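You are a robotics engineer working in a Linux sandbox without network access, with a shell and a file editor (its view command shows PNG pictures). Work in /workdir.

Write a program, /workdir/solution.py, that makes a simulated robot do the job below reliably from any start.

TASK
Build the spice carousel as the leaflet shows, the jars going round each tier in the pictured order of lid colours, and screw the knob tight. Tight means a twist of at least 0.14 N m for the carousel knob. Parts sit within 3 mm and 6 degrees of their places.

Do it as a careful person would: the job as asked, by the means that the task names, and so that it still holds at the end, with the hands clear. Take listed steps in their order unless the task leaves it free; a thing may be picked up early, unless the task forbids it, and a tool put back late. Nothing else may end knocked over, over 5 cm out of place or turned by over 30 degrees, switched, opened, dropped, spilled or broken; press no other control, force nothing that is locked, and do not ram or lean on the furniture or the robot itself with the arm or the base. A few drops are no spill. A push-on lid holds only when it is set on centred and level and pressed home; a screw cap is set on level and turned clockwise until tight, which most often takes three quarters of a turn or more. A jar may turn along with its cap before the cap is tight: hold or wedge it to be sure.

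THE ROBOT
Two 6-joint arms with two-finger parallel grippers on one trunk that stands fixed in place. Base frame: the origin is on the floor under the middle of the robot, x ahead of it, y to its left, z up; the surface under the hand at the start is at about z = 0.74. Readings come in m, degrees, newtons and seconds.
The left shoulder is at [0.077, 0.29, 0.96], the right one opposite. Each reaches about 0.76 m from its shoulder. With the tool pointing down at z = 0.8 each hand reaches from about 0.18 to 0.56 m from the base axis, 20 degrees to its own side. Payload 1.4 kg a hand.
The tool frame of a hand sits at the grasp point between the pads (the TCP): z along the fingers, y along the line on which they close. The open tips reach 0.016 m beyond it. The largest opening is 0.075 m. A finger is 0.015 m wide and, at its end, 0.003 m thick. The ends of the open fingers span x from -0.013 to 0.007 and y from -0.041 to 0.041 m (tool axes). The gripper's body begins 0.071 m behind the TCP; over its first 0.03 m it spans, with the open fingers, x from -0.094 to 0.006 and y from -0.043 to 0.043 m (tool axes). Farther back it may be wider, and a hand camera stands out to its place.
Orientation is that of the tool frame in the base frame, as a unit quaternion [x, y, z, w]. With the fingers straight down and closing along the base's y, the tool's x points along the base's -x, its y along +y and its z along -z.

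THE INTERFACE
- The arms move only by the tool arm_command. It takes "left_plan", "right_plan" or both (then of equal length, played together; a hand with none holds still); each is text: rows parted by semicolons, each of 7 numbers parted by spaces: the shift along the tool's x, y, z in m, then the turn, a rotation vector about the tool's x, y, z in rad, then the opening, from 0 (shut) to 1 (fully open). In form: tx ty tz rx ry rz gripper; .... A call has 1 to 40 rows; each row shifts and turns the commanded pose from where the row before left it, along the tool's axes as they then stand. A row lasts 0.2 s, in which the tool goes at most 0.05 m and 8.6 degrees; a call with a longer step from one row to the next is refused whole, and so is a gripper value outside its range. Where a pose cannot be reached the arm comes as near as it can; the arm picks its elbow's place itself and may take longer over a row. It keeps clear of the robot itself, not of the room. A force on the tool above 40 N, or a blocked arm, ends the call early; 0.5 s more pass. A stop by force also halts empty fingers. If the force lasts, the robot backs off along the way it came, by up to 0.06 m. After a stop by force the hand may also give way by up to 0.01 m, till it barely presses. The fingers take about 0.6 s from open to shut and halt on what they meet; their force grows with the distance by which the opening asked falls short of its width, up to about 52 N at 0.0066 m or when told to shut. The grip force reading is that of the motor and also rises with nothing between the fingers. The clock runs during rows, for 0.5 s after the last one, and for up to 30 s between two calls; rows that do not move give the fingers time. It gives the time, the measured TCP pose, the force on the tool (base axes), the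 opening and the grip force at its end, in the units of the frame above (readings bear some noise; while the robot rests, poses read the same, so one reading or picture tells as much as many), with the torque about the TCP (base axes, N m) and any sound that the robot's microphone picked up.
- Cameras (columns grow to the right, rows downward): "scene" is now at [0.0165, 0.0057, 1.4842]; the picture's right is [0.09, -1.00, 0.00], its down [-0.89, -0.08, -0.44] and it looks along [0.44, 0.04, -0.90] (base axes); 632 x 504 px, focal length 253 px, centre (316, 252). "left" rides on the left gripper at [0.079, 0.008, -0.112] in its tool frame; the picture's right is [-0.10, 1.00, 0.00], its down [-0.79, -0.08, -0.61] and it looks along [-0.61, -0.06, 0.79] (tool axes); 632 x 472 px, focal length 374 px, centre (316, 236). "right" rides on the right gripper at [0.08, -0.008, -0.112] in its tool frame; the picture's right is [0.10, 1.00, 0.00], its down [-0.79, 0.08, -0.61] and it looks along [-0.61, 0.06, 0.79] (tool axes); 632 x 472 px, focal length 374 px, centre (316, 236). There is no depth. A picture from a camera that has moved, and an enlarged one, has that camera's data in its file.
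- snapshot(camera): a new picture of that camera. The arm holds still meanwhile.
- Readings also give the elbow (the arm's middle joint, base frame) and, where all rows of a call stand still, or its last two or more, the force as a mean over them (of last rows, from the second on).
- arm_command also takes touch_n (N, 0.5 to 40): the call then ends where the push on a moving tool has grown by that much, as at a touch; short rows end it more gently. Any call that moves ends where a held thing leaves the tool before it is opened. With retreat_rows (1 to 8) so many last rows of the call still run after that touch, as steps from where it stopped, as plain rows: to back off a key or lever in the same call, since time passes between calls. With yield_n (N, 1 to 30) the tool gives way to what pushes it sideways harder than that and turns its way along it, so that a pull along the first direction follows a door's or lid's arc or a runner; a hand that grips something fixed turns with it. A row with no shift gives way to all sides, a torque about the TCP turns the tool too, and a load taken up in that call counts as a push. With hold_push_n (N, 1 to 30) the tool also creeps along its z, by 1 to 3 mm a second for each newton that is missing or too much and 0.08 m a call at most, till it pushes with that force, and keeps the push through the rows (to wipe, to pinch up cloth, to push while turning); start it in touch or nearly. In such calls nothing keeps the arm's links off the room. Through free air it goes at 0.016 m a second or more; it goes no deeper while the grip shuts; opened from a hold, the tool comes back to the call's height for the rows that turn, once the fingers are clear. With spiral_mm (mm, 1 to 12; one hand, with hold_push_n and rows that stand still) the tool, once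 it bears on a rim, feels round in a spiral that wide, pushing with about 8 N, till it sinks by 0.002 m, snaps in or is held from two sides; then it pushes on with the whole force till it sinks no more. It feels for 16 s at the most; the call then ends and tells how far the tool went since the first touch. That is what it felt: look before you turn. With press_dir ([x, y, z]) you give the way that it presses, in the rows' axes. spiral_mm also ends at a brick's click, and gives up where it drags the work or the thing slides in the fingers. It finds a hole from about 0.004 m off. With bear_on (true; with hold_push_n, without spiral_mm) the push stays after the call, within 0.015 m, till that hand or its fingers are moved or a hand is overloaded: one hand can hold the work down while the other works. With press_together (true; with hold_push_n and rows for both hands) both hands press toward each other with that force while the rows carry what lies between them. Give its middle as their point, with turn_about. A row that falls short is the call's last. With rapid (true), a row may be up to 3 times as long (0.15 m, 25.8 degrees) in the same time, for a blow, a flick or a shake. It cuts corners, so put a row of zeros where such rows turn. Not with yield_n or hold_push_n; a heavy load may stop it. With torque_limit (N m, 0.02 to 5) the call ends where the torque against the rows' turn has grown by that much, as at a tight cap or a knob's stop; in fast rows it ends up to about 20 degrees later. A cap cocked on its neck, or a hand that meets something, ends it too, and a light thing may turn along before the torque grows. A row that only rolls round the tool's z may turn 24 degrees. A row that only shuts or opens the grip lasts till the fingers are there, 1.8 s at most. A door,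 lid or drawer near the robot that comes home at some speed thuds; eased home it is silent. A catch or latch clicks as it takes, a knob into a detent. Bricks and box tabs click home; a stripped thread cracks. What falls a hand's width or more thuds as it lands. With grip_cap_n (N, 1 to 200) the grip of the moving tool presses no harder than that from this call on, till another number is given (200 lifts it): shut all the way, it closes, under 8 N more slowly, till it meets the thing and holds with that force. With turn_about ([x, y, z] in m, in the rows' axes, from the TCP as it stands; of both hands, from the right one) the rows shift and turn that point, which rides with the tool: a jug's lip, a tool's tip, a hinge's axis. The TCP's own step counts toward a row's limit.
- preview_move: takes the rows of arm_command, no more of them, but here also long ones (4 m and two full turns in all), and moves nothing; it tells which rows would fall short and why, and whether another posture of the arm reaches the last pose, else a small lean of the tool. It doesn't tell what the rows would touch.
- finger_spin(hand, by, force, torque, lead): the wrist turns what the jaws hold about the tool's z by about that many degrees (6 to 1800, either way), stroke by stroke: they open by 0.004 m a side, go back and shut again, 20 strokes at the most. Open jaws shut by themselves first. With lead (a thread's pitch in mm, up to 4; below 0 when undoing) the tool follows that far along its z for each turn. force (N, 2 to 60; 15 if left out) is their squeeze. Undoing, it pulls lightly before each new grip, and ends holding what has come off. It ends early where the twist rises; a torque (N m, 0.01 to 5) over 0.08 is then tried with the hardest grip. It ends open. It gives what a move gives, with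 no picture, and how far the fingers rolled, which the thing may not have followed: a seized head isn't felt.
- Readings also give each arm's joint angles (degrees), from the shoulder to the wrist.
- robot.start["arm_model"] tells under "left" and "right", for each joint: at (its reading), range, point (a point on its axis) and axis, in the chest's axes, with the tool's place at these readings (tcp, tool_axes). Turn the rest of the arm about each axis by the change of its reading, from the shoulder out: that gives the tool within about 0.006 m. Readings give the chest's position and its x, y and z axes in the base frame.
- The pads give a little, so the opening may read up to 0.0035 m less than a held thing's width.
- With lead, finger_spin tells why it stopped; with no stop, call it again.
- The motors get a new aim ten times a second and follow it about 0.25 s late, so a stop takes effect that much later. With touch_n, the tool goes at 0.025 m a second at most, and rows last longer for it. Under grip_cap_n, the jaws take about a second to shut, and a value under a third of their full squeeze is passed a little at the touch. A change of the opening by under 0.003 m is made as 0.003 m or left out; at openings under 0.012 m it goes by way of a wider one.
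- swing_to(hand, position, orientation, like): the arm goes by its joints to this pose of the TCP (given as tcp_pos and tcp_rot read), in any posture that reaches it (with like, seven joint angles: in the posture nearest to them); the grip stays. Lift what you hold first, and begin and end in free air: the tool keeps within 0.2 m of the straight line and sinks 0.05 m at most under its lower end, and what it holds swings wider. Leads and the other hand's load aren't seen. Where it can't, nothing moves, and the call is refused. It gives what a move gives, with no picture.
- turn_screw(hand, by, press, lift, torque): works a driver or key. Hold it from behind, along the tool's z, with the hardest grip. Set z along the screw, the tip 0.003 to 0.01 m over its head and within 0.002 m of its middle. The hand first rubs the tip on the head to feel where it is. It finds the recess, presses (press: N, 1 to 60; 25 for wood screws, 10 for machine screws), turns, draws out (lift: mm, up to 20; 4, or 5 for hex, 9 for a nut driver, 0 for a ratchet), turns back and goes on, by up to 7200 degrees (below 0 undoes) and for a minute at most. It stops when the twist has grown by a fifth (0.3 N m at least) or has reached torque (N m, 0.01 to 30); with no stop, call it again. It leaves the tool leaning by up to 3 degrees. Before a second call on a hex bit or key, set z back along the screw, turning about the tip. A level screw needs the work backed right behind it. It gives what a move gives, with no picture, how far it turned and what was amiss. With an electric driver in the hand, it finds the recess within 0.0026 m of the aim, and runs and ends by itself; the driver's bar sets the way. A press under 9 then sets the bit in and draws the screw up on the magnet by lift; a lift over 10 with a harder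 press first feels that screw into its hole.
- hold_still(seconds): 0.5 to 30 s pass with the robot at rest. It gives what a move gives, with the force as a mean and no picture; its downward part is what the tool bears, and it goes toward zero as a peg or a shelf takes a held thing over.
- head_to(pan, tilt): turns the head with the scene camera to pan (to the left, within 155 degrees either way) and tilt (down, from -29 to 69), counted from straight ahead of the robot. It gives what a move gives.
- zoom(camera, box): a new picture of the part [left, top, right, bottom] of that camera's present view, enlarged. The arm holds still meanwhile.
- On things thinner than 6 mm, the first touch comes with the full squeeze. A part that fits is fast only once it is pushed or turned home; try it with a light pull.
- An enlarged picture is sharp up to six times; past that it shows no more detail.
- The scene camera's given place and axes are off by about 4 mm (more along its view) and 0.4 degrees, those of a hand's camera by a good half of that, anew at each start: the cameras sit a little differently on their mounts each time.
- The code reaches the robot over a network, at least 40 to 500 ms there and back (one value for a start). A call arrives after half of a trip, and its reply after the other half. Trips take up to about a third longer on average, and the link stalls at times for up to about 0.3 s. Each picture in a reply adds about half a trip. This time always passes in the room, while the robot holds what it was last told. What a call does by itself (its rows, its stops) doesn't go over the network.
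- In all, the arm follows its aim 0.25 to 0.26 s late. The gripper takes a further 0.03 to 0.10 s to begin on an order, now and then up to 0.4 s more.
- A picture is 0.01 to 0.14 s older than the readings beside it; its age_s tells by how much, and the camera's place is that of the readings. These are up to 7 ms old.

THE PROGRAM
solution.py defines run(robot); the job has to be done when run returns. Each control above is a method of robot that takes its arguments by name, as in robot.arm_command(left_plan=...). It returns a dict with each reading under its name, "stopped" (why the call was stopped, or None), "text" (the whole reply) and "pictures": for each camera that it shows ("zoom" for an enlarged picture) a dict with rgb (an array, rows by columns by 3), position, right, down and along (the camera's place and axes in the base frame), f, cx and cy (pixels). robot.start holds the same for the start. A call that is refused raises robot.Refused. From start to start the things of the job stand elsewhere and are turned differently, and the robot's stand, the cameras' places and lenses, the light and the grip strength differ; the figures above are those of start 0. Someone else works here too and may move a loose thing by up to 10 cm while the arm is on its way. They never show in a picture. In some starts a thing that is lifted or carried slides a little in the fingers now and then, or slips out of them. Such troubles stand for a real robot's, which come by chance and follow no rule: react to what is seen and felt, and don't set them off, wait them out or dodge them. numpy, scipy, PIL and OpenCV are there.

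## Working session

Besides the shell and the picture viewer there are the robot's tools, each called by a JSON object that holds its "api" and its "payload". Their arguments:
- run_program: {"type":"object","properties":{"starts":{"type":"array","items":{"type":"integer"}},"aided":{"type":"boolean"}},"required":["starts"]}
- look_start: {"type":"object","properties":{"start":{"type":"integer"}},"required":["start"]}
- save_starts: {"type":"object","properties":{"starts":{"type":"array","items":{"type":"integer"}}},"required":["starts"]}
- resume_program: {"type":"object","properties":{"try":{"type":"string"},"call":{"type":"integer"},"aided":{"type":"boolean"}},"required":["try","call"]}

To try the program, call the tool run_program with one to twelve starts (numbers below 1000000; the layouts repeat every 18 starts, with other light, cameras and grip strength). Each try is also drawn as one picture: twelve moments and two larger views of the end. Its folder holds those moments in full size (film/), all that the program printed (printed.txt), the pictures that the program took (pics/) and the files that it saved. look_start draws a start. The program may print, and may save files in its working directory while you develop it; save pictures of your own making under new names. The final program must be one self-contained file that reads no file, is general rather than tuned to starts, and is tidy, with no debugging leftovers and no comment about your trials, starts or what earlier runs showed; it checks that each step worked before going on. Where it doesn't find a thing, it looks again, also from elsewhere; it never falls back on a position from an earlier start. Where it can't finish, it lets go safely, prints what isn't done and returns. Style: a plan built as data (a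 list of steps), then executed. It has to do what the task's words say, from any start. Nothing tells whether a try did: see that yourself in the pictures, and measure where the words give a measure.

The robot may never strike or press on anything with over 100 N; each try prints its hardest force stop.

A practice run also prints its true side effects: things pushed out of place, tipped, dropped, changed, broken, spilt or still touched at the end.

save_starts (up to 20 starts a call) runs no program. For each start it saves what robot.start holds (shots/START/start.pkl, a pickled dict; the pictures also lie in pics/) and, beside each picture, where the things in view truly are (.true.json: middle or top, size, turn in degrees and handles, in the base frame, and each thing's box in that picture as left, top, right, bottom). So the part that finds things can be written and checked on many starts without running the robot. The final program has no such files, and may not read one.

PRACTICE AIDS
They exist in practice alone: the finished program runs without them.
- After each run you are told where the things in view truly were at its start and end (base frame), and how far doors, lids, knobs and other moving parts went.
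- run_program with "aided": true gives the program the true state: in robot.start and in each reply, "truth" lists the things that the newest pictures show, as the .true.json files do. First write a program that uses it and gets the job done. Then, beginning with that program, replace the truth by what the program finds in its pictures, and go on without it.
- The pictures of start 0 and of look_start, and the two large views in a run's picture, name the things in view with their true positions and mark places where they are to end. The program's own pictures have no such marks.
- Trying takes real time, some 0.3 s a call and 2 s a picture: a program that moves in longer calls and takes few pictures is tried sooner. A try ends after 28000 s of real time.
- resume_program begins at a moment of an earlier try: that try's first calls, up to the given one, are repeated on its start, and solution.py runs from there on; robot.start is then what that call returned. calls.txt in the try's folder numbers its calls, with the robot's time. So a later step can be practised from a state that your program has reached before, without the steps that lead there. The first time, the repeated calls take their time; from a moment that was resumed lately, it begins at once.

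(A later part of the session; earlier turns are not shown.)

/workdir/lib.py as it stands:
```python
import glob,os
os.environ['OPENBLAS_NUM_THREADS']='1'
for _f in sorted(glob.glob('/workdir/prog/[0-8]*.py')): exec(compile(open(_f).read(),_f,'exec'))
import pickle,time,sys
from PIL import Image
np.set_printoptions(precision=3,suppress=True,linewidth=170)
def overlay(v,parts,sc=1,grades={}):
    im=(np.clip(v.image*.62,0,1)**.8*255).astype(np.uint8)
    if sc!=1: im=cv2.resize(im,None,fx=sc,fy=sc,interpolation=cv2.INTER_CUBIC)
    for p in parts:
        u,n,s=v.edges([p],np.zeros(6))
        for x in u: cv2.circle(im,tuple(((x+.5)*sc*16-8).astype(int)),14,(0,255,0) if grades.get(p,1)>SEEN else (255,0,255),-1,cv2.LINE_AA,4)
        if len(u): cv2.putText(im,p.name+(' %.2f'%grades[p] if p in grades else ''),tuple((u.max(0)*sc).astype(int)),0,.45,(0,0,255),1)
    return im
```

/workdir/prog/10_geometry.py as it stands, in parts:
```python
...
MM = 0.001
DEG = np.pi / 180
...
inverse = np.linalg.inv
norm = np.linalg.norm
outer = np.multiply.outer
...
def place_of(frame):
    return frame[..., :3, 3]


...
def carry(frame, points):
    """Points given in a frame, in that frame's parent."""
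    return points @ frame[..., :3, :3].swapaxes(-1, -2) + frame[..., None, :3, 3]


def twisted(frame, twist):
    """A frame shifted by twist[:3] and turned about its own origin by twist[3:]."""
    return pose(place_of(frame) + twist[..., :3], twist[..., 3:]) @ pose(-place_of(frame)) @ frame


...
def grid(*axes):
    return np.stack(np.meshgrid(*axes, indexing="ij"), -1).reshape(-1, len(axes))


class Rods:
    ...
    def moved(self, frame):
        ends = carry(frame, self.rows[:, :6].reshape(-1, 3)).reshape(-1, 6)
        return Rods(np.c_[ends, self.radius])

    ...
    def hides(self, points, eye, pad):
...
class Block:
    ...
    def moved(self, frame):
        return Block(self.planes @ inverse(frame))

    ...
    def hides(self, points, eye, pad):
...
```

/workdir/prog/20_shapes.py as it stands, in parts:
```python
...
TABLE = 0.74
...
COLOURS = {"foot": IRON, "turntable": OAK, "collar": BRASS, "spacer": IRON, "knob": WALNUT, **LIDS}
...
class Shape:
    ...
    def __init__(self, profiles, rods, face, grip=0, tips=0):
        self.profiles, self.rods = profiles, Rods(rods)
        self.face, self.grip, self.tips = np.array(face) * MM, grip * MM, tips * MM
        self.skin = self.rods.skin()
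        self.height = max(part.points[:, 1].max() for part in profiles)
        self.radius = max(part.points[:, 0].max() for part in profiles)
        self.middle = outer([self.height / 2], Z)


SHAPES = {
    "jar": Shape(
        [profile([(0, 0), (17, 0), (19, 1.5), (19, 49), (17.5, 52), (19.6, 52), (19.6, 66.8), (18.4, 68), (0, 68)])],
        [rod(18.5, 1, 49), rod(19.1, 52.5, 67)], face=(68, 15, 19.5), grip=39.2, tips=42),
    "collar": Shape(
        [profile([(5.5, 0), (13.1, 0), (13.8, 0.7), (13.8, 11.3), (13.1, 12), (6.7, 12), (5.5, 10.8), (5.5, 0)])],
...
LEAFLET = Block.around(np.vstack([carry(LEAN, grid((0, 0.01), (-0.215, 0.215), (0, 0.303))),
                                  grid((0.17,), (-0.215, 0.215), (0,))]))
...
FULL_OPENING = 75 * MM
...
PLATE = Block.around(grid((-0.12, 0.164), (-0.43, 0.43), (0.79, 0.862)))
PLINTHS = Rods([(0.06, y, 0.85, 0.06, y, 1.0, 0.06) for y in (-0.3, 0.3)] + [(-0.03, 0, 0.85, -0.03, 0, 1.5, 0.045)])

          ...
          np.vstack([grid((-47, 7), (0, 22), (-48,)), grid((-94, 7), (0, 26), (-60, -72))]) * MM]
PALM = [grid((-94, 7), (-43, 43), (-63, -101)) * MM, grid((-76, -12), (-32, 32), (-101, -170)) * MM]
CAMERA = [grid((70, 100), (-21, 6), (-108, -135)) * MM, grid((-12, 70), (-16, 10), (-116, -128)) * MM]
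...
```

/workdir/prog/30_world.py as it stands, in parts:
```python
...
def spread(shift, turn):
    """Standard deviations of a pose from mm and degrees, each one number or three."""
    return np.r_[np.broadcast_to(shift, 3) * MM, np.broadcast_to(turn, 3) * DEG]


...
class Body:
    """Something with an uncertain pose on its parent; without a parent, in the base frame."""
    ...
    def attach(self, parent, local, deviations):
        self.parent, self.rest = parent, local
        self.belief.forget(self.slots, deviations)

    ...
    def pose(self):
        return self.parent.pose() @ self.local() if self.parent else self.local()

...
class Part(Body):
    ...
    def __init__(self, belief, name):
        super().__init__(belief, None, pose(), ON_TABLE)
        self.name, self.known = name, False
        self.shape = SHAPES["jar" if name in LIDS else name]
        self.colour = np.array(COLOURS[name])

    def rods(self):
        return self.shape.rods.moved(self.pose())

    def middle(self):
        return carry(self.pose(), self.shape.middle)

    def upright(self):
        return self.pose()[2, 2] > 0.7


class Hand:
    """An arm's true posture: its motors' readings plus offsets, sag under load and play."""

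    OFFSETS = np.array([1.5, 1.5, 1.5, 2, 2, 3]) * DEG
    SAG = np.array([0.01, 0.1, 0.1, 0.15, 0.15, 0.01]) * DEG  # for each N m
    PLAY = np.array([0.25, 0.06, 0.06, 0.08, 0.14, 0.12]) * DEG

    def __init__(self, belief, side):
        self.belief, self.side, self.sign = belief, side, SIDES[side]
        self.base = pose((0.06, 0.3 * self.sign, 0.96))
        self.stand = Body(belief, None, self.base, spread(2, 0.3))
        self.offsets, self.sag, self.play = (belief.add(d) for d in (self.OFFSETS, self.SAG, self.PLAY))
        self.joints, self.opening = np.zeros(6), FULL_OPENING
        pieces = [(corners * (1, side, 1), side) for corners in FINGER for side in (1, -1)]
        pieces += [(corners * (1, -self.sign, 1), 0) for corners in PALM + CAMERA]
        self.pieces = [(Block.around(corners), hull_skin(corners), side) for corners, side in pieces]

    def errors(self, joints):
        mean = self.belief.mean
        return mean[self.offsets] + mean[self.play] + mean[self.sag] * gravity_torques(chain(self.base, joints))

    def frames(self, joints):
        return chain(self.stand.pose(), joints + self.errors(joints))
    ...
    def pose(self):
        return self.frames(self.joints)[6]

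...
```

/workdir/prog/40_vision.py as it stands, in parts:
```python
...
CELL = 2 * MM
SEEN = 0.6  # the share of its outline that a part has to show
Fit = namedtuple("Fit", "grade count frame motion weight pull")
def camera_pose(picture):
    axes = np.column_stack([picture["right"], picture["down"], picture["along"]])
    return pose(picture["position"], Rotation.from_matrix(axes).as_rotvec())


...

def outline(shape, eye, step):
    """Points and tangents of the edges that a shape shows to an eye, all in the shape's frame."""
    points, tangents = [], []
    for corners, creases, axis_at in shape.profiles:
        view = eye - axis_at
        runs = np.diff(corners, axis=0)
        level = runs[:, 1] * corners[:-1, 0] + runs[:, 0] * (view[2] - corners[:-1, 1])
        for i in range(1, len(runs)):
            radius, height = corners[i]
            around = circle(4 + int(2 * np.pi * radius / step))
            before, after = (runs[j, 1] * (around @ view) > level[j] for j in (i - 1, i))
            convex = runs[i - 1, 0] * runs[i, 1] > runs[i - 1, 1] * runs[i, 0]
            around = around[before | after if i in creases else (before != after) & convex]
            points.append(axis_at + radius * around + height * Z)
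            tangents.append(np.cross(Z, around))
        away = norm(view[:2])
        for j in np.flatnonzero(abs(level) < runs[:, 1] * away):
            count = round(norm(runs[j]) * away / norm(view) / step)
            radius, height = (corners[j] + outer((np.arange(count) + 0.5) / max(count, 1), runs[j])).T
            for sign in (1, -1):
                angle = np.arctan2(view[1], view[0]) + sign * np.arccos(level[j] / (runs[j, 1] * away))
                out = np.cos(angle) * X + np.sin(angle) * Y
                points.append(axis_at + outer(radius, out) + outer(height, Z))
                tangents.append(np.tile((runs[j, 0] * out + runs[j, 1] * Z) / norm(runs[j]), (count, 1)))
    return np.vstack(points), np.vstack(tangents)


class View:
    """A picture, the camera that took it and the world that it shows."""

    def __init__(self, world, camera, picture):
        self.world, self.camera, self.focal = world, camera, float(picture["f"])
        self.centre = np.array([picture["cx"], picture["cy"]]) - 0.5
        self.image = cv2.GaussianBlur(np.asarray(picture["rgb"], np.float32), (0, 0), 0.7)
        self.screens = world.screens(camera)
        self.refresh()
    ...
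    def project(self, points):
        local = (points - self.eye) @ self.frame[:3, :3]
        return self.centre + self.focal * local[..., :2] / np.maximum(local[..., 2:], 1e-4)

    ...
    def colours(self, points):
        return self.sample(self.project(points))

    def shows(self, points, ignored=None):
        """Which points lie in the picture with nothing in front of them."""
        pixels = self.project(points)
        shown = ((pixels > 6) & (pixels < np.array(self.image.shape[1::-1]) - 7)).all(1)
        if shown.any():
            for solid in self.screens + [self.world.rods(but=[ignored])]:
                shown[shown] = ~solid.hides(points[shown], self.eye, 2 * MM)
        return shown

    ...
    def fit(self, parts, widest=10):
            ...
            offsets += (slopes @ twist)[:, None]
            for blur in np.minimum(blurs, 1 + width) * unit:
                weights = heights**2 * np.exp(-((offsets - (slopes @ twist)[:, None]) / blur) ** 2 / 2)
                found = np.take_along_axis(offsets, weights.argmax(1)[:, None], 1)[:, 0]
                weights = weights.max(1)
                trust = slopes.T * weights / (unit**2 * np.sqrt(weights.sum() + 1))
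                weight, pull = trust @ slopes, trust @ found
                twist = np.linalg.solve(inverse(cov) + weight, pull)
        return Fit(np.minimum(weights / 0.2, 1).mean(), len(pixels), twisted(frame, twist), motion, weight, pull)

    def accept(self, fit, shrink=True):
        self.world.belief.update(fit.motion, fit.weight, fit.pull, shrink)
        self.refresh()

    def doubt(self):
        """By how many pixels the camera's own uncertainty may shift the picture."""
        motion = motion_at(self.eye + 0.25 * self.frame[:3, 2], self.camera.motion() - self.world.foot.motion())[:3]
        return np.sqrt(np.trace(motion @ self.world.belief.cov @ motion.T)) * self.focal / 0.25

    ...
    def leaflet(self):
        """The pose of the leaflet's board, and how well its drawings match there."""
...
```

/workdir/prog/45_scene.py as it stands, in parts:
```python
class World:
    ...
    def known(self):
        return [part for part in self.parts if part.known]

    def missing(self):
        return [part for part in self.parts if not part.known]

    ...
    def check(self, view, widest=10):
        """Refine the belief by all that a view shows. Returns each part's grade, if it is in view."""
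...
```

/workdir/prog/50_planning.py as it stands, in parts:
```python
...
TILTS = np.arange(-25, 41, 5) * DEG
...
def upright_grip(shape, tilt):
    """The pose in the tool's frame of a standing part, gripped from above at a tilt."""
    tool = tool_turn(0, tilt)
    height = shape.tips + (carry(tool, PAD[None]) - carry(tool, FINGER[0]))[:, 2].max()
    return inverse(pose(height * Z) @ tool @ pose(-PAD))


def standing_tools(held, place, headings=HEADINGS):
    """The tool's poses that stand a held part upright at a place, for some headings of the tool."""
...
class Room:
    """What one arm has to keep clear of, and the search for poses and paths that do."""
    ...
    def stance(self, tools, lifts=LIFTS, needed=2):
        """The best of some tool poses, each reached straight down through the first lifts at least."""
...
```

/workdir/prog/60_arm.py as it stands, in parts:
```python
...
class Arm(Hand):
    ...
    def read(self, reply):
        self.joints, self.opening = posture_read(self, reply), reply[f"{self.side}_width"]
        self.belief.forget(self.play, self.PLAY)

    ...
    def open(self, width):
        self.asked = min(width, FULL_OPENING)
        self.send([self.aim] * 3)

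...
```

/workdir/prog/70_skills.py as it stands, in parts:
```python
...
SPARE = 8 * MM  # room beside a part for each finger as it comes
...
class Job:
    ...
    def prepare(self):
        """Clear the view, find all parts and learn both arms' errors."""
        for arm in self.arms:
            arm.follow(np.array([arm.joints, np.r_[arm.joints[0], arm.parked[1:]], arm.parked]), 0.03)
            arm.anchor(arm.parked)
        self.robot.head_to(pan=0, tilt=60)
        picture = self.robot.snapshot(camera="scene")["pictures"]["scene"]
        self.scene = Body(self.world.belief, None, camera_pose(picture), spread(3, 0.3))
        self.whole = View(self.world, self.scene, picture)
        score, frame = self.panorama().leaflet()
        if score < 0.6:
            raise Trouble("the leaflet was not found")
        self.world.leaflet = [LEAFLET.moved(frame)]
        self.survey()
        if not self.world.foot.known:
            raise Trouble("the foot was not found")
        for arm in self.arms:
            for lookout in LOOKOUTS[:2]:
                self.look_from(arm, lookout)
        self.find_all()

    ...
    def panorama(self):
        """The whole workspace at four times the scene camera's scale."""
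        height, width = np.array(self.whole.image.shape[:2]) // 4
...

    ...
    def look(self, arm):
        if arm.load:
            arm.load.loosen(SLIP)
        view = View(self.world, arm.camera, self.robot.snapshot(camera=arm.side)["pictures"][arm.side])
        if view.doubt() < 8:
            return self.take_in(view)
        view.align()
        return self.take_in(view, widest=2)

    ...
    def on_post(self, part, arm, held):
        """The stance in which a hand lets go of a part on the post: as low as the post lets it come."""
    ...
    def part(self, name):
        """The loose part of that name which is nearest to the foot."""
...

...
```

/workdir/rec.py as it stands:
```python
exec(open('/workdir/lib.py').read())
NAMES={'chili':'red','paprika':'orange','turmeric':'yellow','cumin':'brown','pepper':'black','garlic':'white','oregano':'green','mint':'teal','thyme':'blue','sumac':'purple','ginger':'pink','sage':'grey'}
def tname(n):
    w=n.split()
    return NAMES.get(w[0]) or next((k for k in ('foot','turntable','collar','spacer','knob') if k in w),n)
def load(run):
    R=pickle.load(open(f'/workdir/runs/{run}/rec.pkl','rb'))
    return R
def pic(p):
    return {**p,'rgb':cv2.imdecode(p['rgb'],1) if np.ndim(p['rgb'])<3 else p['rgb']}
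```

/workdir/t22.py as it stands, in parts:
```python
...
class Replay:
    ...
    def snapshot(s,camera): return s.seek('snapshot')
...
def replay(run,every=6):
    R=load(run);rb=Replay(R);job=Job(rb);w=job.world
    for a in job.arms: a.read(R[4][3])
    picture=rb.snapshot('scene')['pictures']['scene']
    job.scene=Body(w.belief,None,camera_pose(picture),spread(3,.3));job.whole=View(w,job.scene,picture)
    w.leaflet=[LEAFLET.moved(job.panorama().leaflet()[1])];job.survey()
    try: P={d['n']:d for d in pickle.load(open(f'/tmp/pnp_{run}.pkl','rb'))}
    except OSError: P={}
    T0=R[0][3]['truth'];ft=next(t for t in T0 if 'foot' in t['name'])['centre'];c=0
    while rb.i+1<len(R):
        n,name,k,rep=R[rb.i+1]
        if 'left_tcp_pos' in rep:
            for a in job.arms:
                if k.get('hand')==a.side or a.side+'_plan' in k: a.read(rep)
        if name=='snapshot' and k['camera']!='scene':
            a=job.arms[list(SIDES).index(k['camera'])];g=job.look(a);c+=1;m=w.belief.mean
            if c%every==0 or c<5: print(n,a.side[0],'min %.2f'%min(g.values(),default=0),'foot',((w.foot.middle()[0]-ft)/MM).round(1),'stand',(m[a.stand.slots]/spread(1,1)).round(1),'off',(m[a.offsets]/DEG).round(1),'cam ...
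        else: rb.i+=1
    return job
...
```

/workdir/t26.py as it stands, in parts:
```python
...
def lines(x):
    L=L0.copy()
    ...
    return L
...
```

```bash
cd /workdir; cat > t27.py <<'EOF'
# the plate's front edge, with the scene camera fitted to the true parts
exec(open('/workdir/t22.py').read().split("if __name__")[0])
for run in ('013_start0','013_start7'):
    R=load(run);rb=Replay(R);job=Job(rb);w=job.world
    for a in job.arms: a.read(R[4][3])
    picture=rb.snapshot('scene')['pictures']['scene']
    job.scene=Body(w.belief,None,camera_pose(picture),spread(5,.4));job.whole=View(w,job.scene,picture)
    job.panorama();v=job.panorama()
    for t in R[rb.i][3]['truth']+R[0][3]['truth']+R[6][3]['truth']:
        nm=tname(t['name'])
        if nm=='knob' or any(norm(p.middle()[0]-t['centre'])<.01 for p in w.known()): continue
        p=[p for p in w.missing() if p.name==nm][0];p.attach(None,pose(t['centre'][:2]+[TABLE],(t['yaw']+30)*DEG*Z),spread((.3,.3,.02),(.005,.005,.5)));p.known=True
    g=w.check(v);g=w.check(v);print(len(g),min(g.values()),w.belief.mean[job.scene.slots]/spread(1,1),np.sqrt(np.diag(w.belief.cov))[job.scene.slots]/spread(1,1))
    ys=np.linspace(-.3,.3,13);xs=np.arange(.14,.19,.0002)
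    L=v.colours(grid(xs,ys,(.86,)).reshape(len(xs),len(ys),3)).mean(-1);print((xs[2:-3][(L[5:]-L[:-5]).argmax(0)]/MM).round(1),L[::25,6].round(2))
EOF
python3 t27.py
```

```text
16 0.886985407848553 [-0.712 -0.486  4.743  0.01  -0.008 -0.236] [0.995 0.743 0.616 0.045 0.079 0.028]
[162.8 162.8 163.  162.8 162.8 162.8 162.6 162.6 162.6 183.2 162.6 162.6 162.4] [0.29 0.28 0.28 0.27 0.28 0.73 0.75 0.75 0.76 0.77]
16 0.9530993656269581 [-0.098  2.069  1.78   0.118  0.391  0.282] [0.783 0.723 0.631 0.04  0.064 0.029]
[177.2 162.6 162.4 162.6 162.4 162.6 169.8 162.6 162.4 162.6 162.4 162.6 169.6] [0.3  0.3  0.3  0.29 0.29 0.36 0.34 0.39 0.35 0.34]
```

```bash
cd /workdir; cat >> rec.py <<'EOF'
class _U(pickle.Unpickler):
    def persistent_load(s,i):
        return None if i=='robot' else globals()[i[4:]] if i.startswith('cls') else SHAPES[i[6:]]
def state(run,n): return _U(open(f'/workdir/runs/{run}/state_{n:04d}.pkl','rb')).load()
EOF
ls runs/012_start7/*.pkl; python3 - <<'EOF'
exec(open('/workdir/rec.py').read())
job=state('012_start7',55);w=job.world
p=job.part('turntable');print(place_of(p.pose()),[ (a.side,a.joints/DEG) for a in job.arms])
for arm in job.arms:
    room=Room(w,arm,p.shape.grip+2*SPARE,but=[p])
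    for tilt in TILTS:
        g=upright_grip(p.shape,tilt);print(arm.side,round(tilt/DEG),room.stance(standing_tools(g,place_of(p.pose()))).cost,job.on_post(p,arm,g).cost)
EOF
```

```text
runs/012_start7/rec.pkl
runs/012_start7/state_0031.pkl
runs/012_start7/state_0055.pkl
[ 0.525 -0.361  0.742] [('left', array([-33.09 ,  43.968, -45.806, -20.985,   1.502,  -1.826])), ('right', array([-71.87 , -10.207,  10.117,  -7.894,  -0.289,  -0.095]))]
left -25 inf 0.48296958527807415
left -20 inf 0.5384194400105403
left -15 inf inf
left -10 inf inf
left -5 inf inf
left 0 inf inf
left 5 inf inf
left 10 inf inf
left 15 inf inf
left 20 inf inf
left 25 inf 0.1589505994593428
left 30 inf 0.11656354920885256
left 35 inf 0.11267583783630346
left 40 inf 0.09718246465227524
right -25 0.13907790433587905 inf
right -20 0.14638226757892286 inf
right -15 0.155181870923171 inf
right -10 0.16613363654056787 inf
right -5 0.1803335200201533 inf
right 0 0.19138611703164513 inf
right 5 0.11398657919322723 inf
right 10 0.018656903733352846 inf
right 15 0.004746062343235212 inf
right 20 0.0021048698259384206 inf
right 25 0.0015429650802398051 inf
right 30 0.001415841636382317 inf
right 35 0.00139164659947178 inf
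right 40 0.001415366889815208 inf
```

```bash
cd /workdir; python3 - <<'EOF'
def sub(p,a,b,n=1):
    s=open(p).read();assert s.count(a)>=1,(p,a);open(p,'w').write(s.replace(a,b) if n==0 else s.replace(a,b,n))
P='prog/20_shapes.py'
sub(P,"PLINTHS = Rods","PLATE_EDGE = np.array([[(0.1626, -0.25, 0.86), (0.1626, 0.25, 0.86)]])\nPLINTHS = Rods")
sub(P,"PALM = [","""FINGER_EDGES = np.array([[(6.9, 2.6, 12), (6.9, 6.1, -8)], [(6.9, 7.4, -14), (6.9, 20, -44)],
                         [(-18.2, 0.3, 0), (-48.1, 1.7, -36)]]) * MM
PALM = [""")
P='prog/30_world.py'
sub(P,"""        self.colour = np.array(COLOURS[name])
""","""        self.colour, self.size = np.array(COLOURS[name]), self.shape.radius
""")
sub(P,"""        return self.pose()[2, 2] > 0.7

""","""        return self.pose()[2, 2] > 0.7

    def outline(self, view, frame):
        \"\"\"Points and tangents of the edges that a view would show of the part at a pose.\"\"\"
        eye = place_of(inverse(frame) @ view.frame)
        points, tangents = self.shape.outline(eye, max(4 * norm(eye) / view.focal, 1.5 * MM))
        shown = view.shows(carry(frame, points), self)
        shown[shown] = ~self.shape.rods.hides(points[shown], eye, 0)
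        return carry(frame, points[shown]), tangents[shown] @ frame[:3, :3].T


class Marks(Body):
    \"\"\"Straight edges of the robot itself, which tell how a camera sits.\"\"\"

    def __init__(self, belief, parent, lines):
        middle = lines.mean((0, 1))
        super().__init__(belief, parent, pose(middle), np.zeros(6))
        self.size = abs(lines - middle).max()
        self.points = np.linspace(lines[:, 0], lines[:, 1], 20).reshape(-1, 3) - middle
        self.tangents = np.tile(lines[:, 1] - lines[:, 0], (20, 1))

    def outline(self, view, frame):
        return carry(frame, self.points), self.tangents @ frame[:3, :3].T

""")
sub(P,"""    OFFSETS = np.array([1.5, 1.5, 1.5, 2, 2, 3]) * DEG
    SAG = np.array([0.01, 0.1, 0.1, 0.15, 0.15, 0.01]) * DEG  # for each N m
    PLAY = np.array([0.25, 0.06, 0.06, 0.08, 0.14, 0.12]) * DEG
""","""    OFFSETS = np.array([1, 1, 1, 2.5, 2, 3]) * DEG
    SAG = np.array([0, 0.05, 0.07, 0.4, 0.5, 0]) * DEG  # for each N m
    PLAY = np.array([0.12, 0.06, 0.06, 0.1, 0.12, 0.12]) * DEG
""")
sub(P,"self.base, spread(2, 0.3))","self.base, spread((7, 7, 2), 0.5))")
sub(P,"""        pieces = [(corners * (1, side, 1)""","""        edges = FINGER_EDGES + FULL_OPENING / 2 * Y
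        self.fingers = Marks(belief, self, np.vstack([edges, edges * (1, -1, 1)]))
        pieces = [(corners * (1, side, 1)""")
P='prog/40_vision.py';s=open(P).read()
a=s.index("def outline(shape, eye, step):");b=s.index("class View:")
body=s[a:b].rstrip().replace("def outline(shape, eye, step):","def outline(self, eye, step):").replace("shape.profiles","self.profiles").replace("that a shape shows to an eye, all in the shape's frame","that it shows to an eye, all in its own frame")
open(P,'w').write(s[:a]+s[b:])
sub('prog/20_shapes.py',"""        self.middle = outer([self.height / 2], Z)
""","""        self.middle = outer([self.height / 2], Z)

"""+"\n".join("    "+l if l else l for l in body.split("\n"))+"\n")
s=open(P).read();a=s.index("        points, tangents = [], []\n        for part in parts:");b=s.index("        pixels = self.project(points)\n        normals")
open(P,'w').write(s[:a]+"""        outlines = [part.outline(self, pivot @ inverse(parts[0].pose()) @ part.pose()) for part in parts]
        points, tangents = map(np.vstack, zip(*outlines))
"""+s[b:])
sub(P,"""        return Fit(np.minimum(weights / 0.2, 1).mean(), len(pixels), twisted(frame, twist), motion, weight, pull)
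""","""        # An edge's own bias does not average out, and it tells most on distance and turn.
        ray, bias = place_of(frame) - self.eye, EDGE_BIAS / parts[0].size
        floor = block_diag(EDGE_BIAS**2 * np.eye(3) + bias**2 * outer(ray, ray), bias**2 * np.eye(3))
        soft = inverse(np.eye(6) + weight @ floor)
        grade = np.minimum(weights / 0.2, 1).mean()
        return Fit(grade, len(pixels), twisted(frame, twist), motion, soft @ weight, soft @ pull)
""")
sub(P,"SEEN = 0.6","EDGE_BIAS = 0.15 * MM\nSEEN = 0.6")
sub(P,"""    def doubt(self):""","""    def calibrate(self, marks):
        fit = self.fit([marks])
        if fit.grade > SEEN:
            self.accept(fit)

    def doubt(self):""")
P='prog/70_skills.py'
sub(P,"""camera_pose(picture), spread(3, 0.3))
        self.whole = View(self.world, self.scene, picture)
        score, frame = self.panorama().leaflet()
""","""camera_pose(picture), spread((3, 0, 4), 0.3))
        self.whole = View(self.world, self.scene, picture)
        panorama = self.panorama()
        panorama.calibrate(Marks(self.world.belief, None, PLATE_EDGE))
        score, frame = panorama.leaflet()
""")
sub(P,"""        if view.doubt() < 8:""","""        if arm.opening > FULL_OPENING - MM:
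            view.calibrate(arm.fingers)
        if view.doubt() < 8:""")
sub('t22.py',"spread(3,.3));job.whole=View(w,job.scene,picture)\n    w.leaflet=[LEAFLET.moved(job.panorama().leaflet()[1])]","spread((3,0,4),.3));job.whole=View(w,job.scene,picture)\n    pano=job.panorama();pano.calibrate(Marks(w.belief,None,PLATE_EDGE));w.leaflet=[LEAFLET.moved(pano.leaflet()[1])]")
sub('t22.py',"'min %.2f'%min(g.values(),default=0),","'min %.2f'%min(g.values(),default=0),len(w.missing()),")
EOF
python3 t22.py 013_start0 > /tmp/a0.txt & python3 t22.py 013_start7 > /tmp/a7.txt; wait; cat /tmp/a0.txt /tmp/a7.txt
```

```text
24 l min 0.95 0 foot [ 0.4  0.6 -0.5] stand [-11.3  -0.7  -1.    0.   -0.1  -0.1] off [-0.2 -0.7  0.4 -3.   0.3 -1.7] cam [ 0.   2.   1.7 -0.  -0.  -0. ] scene [-1.6  0.   2.9  0.  -0.1 -0.2]
26 l min 0.89 0 foot [ 0.1  0.1 -0.5] stand [-14.9  -4.1  -0.4   0.1  -0.    0. ] off [ 0.2 -0.1 -0.2 -3.1  0.1 -2.1] cam [ 0.   2.1  1.6 -0.  -0.  -0. ] scene [-1.1  0.   3.3 -0.  -0.1 -0.2]
29 r min 0.92 0 foot [ 0.2 -0.1 -0.5] stand [-1.7  3.7 -0.2 -0.2 -0.   0.1] off [ 0.3 -0.1  0.1 -0.4 -2.1  0.3] cam [-3.5  0.9 -1.  -0.  -0.1  0. ] scene [-1.3  0.   3.5 -0.  -0.1 -0.2]
31 r min 0.91 0 foot [ 0.1 -0.9 -0.5] stand [ 1.1  1.4 -0.2 -0.2 -0.6  0.2] off [ 0.7  0.3  0.2  0.1 -2.7 -0.3] cam [-3.5  0.6 -1.3 -0.2 -0.1  0. ] scene [-1.   0.   3.6 -0.1 -0.  -0.2]
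36 l min 0.83 0 foot [-0.1  2.3 -0.4] stand [-13.7  -1.7  -0.3   0.3  -0.2   0.1] off [ 0.2 -0.  -0.2 -2.9 -0.1 -2.2] cam [-0.   1.9  1.5 -0.1  0.  -0. ] scene [-0.7  0.   3.7  0.1 -0.  -0.2]
48 l min 0.54 0 foot [ 0.1  8.9 -0.2] stand [-13.2   6.2  -0.3   0.4  -0.2   0.1] off [ 0.  -0.  -0.4 -2.9 -0.1 -2.3] cam [-0.   2.   1.3 -0.1  0.1 -0.1] scene [-1.1  0.   3.9  0.6 -0.1 -0.1]
60 l min 0.82 1 foot [-0.8 19.3 -0. ] stand [-16.9  16.1  -1.6   0.4  -0.4   0.2] off [ 0.   0.  -0.3 -3.1  0.2 -2.1] cam [ 0.2  3.2  1.4  0.4 -0.  -0. ] scene [-0.8  0.   4.5  1.2  0.   0.3]
72 l min 0.79 2 foot [-0.7 22.8  0.1] stand [-19.2  18.   -0.7   0.4  -0.4   0.3] off [ 0.3 -0.  -0.6 -3.   0.1 -2.2] cam [ 0.1  3.   1.5  0.2  0.  -0.1] scene [-0.8  0.   5.   1.3  0.1  0.6]
84 l min 0.84 2 foot [-0.1 15.9  0.1] stand [-16.3  14.   -1.    0.2  -0.5   0.2] off [ 0.1  0.1 -0.7 -3.1  0.1 -2.3] cam [-0.   2.9  2.1  0.2 -0.  -0.1] scene [-1.2  0.   5.2  1.  -0.   0.2]
96 l min 0.67 1 foot [-0.2 15.8  0.2] stand [-15.7  14.8  -0.5   0.2  -0.4   0.1] off [ 0.  -0.  -0.6 -3.1  0.  -2.3] cam [-0.   2.8  2.1  0.2 -0.  -0.1] scene [-0.7  0.   6.2  1.   0.1  0.1]
108 l min 0.56 0 foot [-0.4 13.3  0.2] stand [-14.8  13.1  -0.5   0.2  -0.5   0.1] off [-0.1 -0.2 -0.4 -3.1  0.  -2.3] cam [ 0.1  2.6  2.6  0.1 -0.1 -0.1] scene [-0.6  0.   6.6  0.9  0.1 -0.1]
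121 r min 0.96 0 foot [-0.5  3.8  0.4] stand [-0.1  6.5 -0.6 -0.1 -1.   0.1] off [ 0.4  0.1  0.4 -0.  -2.3 -0.1] cam [-3.3  1.  -1.5 -0.1 -0.1  0. ] scene [ 0.   0.   8.1  0.4  0.2 -0.4]
133 r min 0.93 0 foot [0.2 0.4 0.5] stand [ 0.5  1.8  0.3 -0.1 -1.1  0.1] off [ 0.5  0.2  0.2 -0.2 -2.5 -0.1] cam [-3.1  0.5 -1.  -0.2 -0.3  0. ] scene [-0.4  0.   8.9  0.1  0.1 -0.3]
145 r min 0.81 0 foot [0.9 0.8 0.5] stand [ 2.3  0.9 -0.3  0.  -1.2  0.2] off [ 0.7  0.5  0.3 -0.  -2.6 -0.1] cam [-3.1  0.5 -0.9 -0.2 -0.3  0. ] scene [-1.3  0.   8.   0.   0.  -0.2]
157 r min 0.79 0 foot [-0.1 -0.9  0.5] stand [-0.1  1.1 -0.6  0.  -1.2  0.1] off [ 0.5  0.4  0.3 -0.1 -2.6 -0.1] cam [-3.1  0.5 -1.2 -0.2 -0.3  0. ] scene [-0.3  0.   8.4  0.   0.1 -0.4]
169 r min 0.68 0 foot [-0.2 -3.5  0.6] stand [-2.2  1.6 -1.8 -0.  -1.2  0. ] off [ 0.2  0.1  0.5 -0.  -2.6 -0.1] cam [-2.9  0.5 -1.4 -0.2 -0.3  0. ] scene [-0.3  0.   8.2  0.   0.1 -0.9]
181 r min 0.96 0 foot [ 0.7 -1.2  0.6] stand [ 0.4  2.4 -1.4 -0.  -1.2  0.1] off [ 0.4  0.2  0.5 -0.  -2.6 -0.2] cam [-2.8  0.5 -1.2 -0.2 -0.4  0. ] scene [-1.5  0.   7.   0.1 -0.  -0.6]
193 r min 0.88 0 foot [2.8 2.1 0.7] stand [ 3.3  4.9 -1.5 -0.  -1.1  0.1] off [ 0.5  0.1  0.6 -0.1 -2.6 -0.2] cam [-2.9  0.5 -1.2 -0.3 -0.4  0. ] scene [-4.   0.   5.1  0.2 -0.4 -0.4]
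24 l min 0.91 0 foot [ 1.2 -2.2 -0.5] stand [-2.9 -0.2 -0.2 -0.1 -0.   0.1] off [ 0.4 -0.2  0.1 -0.8 -0.8  4.7] cam [ 1.6 -1.3 -0.2 -0.   0.   0. ] scene [-1.7  0.  -0.1  0.1  0.2  0.3]
26 l min 0.78 0 foot [ 1.2 -2.2 -0.5] stand [-2.4  1.3 -0.3 -0.2 -0.5  0. ] off [ 0.   0.2  0.2 -0.8 -0.4  5.1] cam [ 1.6 -1.1 -0.6  0.1  0.1  0. ] scene [-1.7  0.  -0.2  0.1  0.2  0.3]
29 r min 0.87 0 foot [ 1.3 -2.2 -0.5] stand [-4.8  0.  -0.4 -0.  -0.1  0. ] off [ 0.1 -0.3  0.2 -1.3 -0.6  0.5] cam [-2.3 -2.8  1.6  0.  -0.   0.1] scene [-1.9  0.   0.2  0.1  0.2  0.3]
31 r min 0.77 0 foot [ 1.2 -2.3 -0.5] stand [-5.2 -1.9 -0.5  0.  -0.5  0.1] off [ 0.5  0.1  0.3 -1.4 -1.  -0. ] cam [-2.5 -3.   1.4 -0.   0.1  0.1] scene [-1.8  0.   0.3  0.1  0.2  0.3]
36 l min 0.93 0 foot [ 0.5 -1.1 -0.5] stand [-4.7  1.2  0.1 -0.  -0.5  0.1] off [ 0.3  0.1  0.2 -1.  -0.6  5. ] cam [ 1.5 -1.1 -0.7  0.1  0.2  0. ] scene [-1.   0.   0.9  0.1  0.3  0.4]
48 l min 0.84 0 foot [-0.6  3.7 -0.3] stand [-8.9  2.3 -0.3  0.  -0.6  0.2] off [ 0.9  0.2  0.1 -1.1 -0.7  4.8] cam [ 1.5 -1.1 -0.8  0.1  0.2  0. ] scene [0.3 0.  1.8 0.2 0.5 1. ]
60 l min 0.78 0 foot [-0.1  4.6 -0.2] stand [-8.4  2.6  0.3  0.  -0.7  0.2] off [ 1.   0.4  0.2 -1.1 -0.8  4.7] cam [ 1.5 -1.1 -0.9  0.1  0.2  0. ] scene [0.  0.  2.  0.2 0.4 1. ]
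72 l min 0.90 0 foot [-1.4  9.2 -0.1] stand [-11.3   3.8   0.3   0.1  -0.7   0.2] off [ 1.3  0.3  0.2 -1.2 -0.8  4.7] cam [ 1.6 -1.1 -1.   0.1  0.2  0. ] scene [0.6 0.  2.3 0.3 0.5 1.5]
84 l min 0.90 0 foot [-2.7 10.8  0. ] stand [-13.7   3.3   0.4   0.1  -0.7   0.3] off [ 1.5  0.1  0.2 -1.1 -0.8  4.7] cam [ 1.4 -1.1 -0.7  0.1  0.2  0. ] scene [1.6 0.  3.7 0.3 0.7 1.7]
96 l min 0.98 0 foot [-3.5 11.1  0.1] stand [-16.    0.9  -0.1   0.2  -0.7   0.4] off [ 1.8 -0.1  0.2 -1.1 -0.9  4.8] cam [ 1.4 -1.2 -0.8  0.   0.2  0. ] scene [2.1 0.  4.8 0.1 0.8 2. ]
109 l min 0.85 0 foot [-2.1  9.   0.2] stand [-13.    1.9   0.2   0.1  -0.7   0.3] off [ 1.5  0.   0.2 -1.1 -0.8  4.8] cam [ 1.4 -1.2 -0.8  0.   0.2  0. ] scene [1.  0.  4.  0.1 0.6 1.7]
121 l min 0.68 0 foot [-2.7  7.5  0.3] stand [-12.4   2.2   0.1   0.1  -0.7   0.3] off [ 1.3  0.1  0.1 -1.1 -0.8  4.8] cam [ 1.5 -1.1 -1.   0.1  0.2  0. ] scene [1.7 0.  4.8 0.2 0.7 1.4]
133 l min 0.85 0 foot [-1.3  0.7  0.4] stand [-9.6 -1.8 -0.1  0.1 -0.7  0.2] off [ 1.   0.2  0.  -1.1 -0.8  4.8] cam [ 1.5 -1.1 -1.2  0.   0.2  0. ] scene [ 0.6  0.   4.3 -0.1  0.6  1. ]
146 r min 0.61 0 foot [-1.   2.1  0.4] stand [ 0.2 -4.9  0.1  0.1 -0.7  0.3] off [ 0.9  0.3 -0.1 -1.  -0.5  0.7] cam [-2.4 -2.9  1.3  0.   0.   0.1] scene [ 0.3  0.   4.4 -0.1  0.5  1.2]
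158 r min 0.72 0 foot [0.3 4.1 0.5] stand [ 2.5 -5.4  0.8  0.  -0.6  0.3] off [ 1.1  0.5 -0.  -1.1 -0.5  0.6] cam [-2.3 -3.   1.5 -0.  -0.1  0.1] scene [-0.8  0.   3.4 -0.1  0.4  1.4]
170 r min 0.73 0 foot [1.3 4.6 0.6] stand [ 4.7 -6.8  0.3 -0.  -0.7  0.4] off [ 1.3  0.4 -0.1 -1.1 -0.6  0.6] cam [-2.2 -3.3  1.4 -0.1 -0.1  0.1] scene [-1.9  0.   2.2 -0.2  0.2  1.6]
182 r min 0.92 0 foot [2.4 7.2 0.6] stand [ 8.9 -5.9  0.3 -0.  -0.6  0.5] off [ 1.5 -0.2  0.4 -1.3 -0.5  0.6] cam [-2.5 -3.2  1.8 -0.1 -0.1  0. ] scene [-2.9  0.   0.8 -0.1  0.   1.9]
194 r min 0.72 0 foot [2.3 7.2 0.7] stand [ 8.3 -4.1 -0.5 -0.  -0.6  0.4] off [ 1.4 -0.6  0.7 -1.3 -0.5  0.7] cam [-2.5 -3.1  1.6 -0.1 -0.   0. ] scene [-2.6  0.   1.1 -0.1  0.1  1.8]
```

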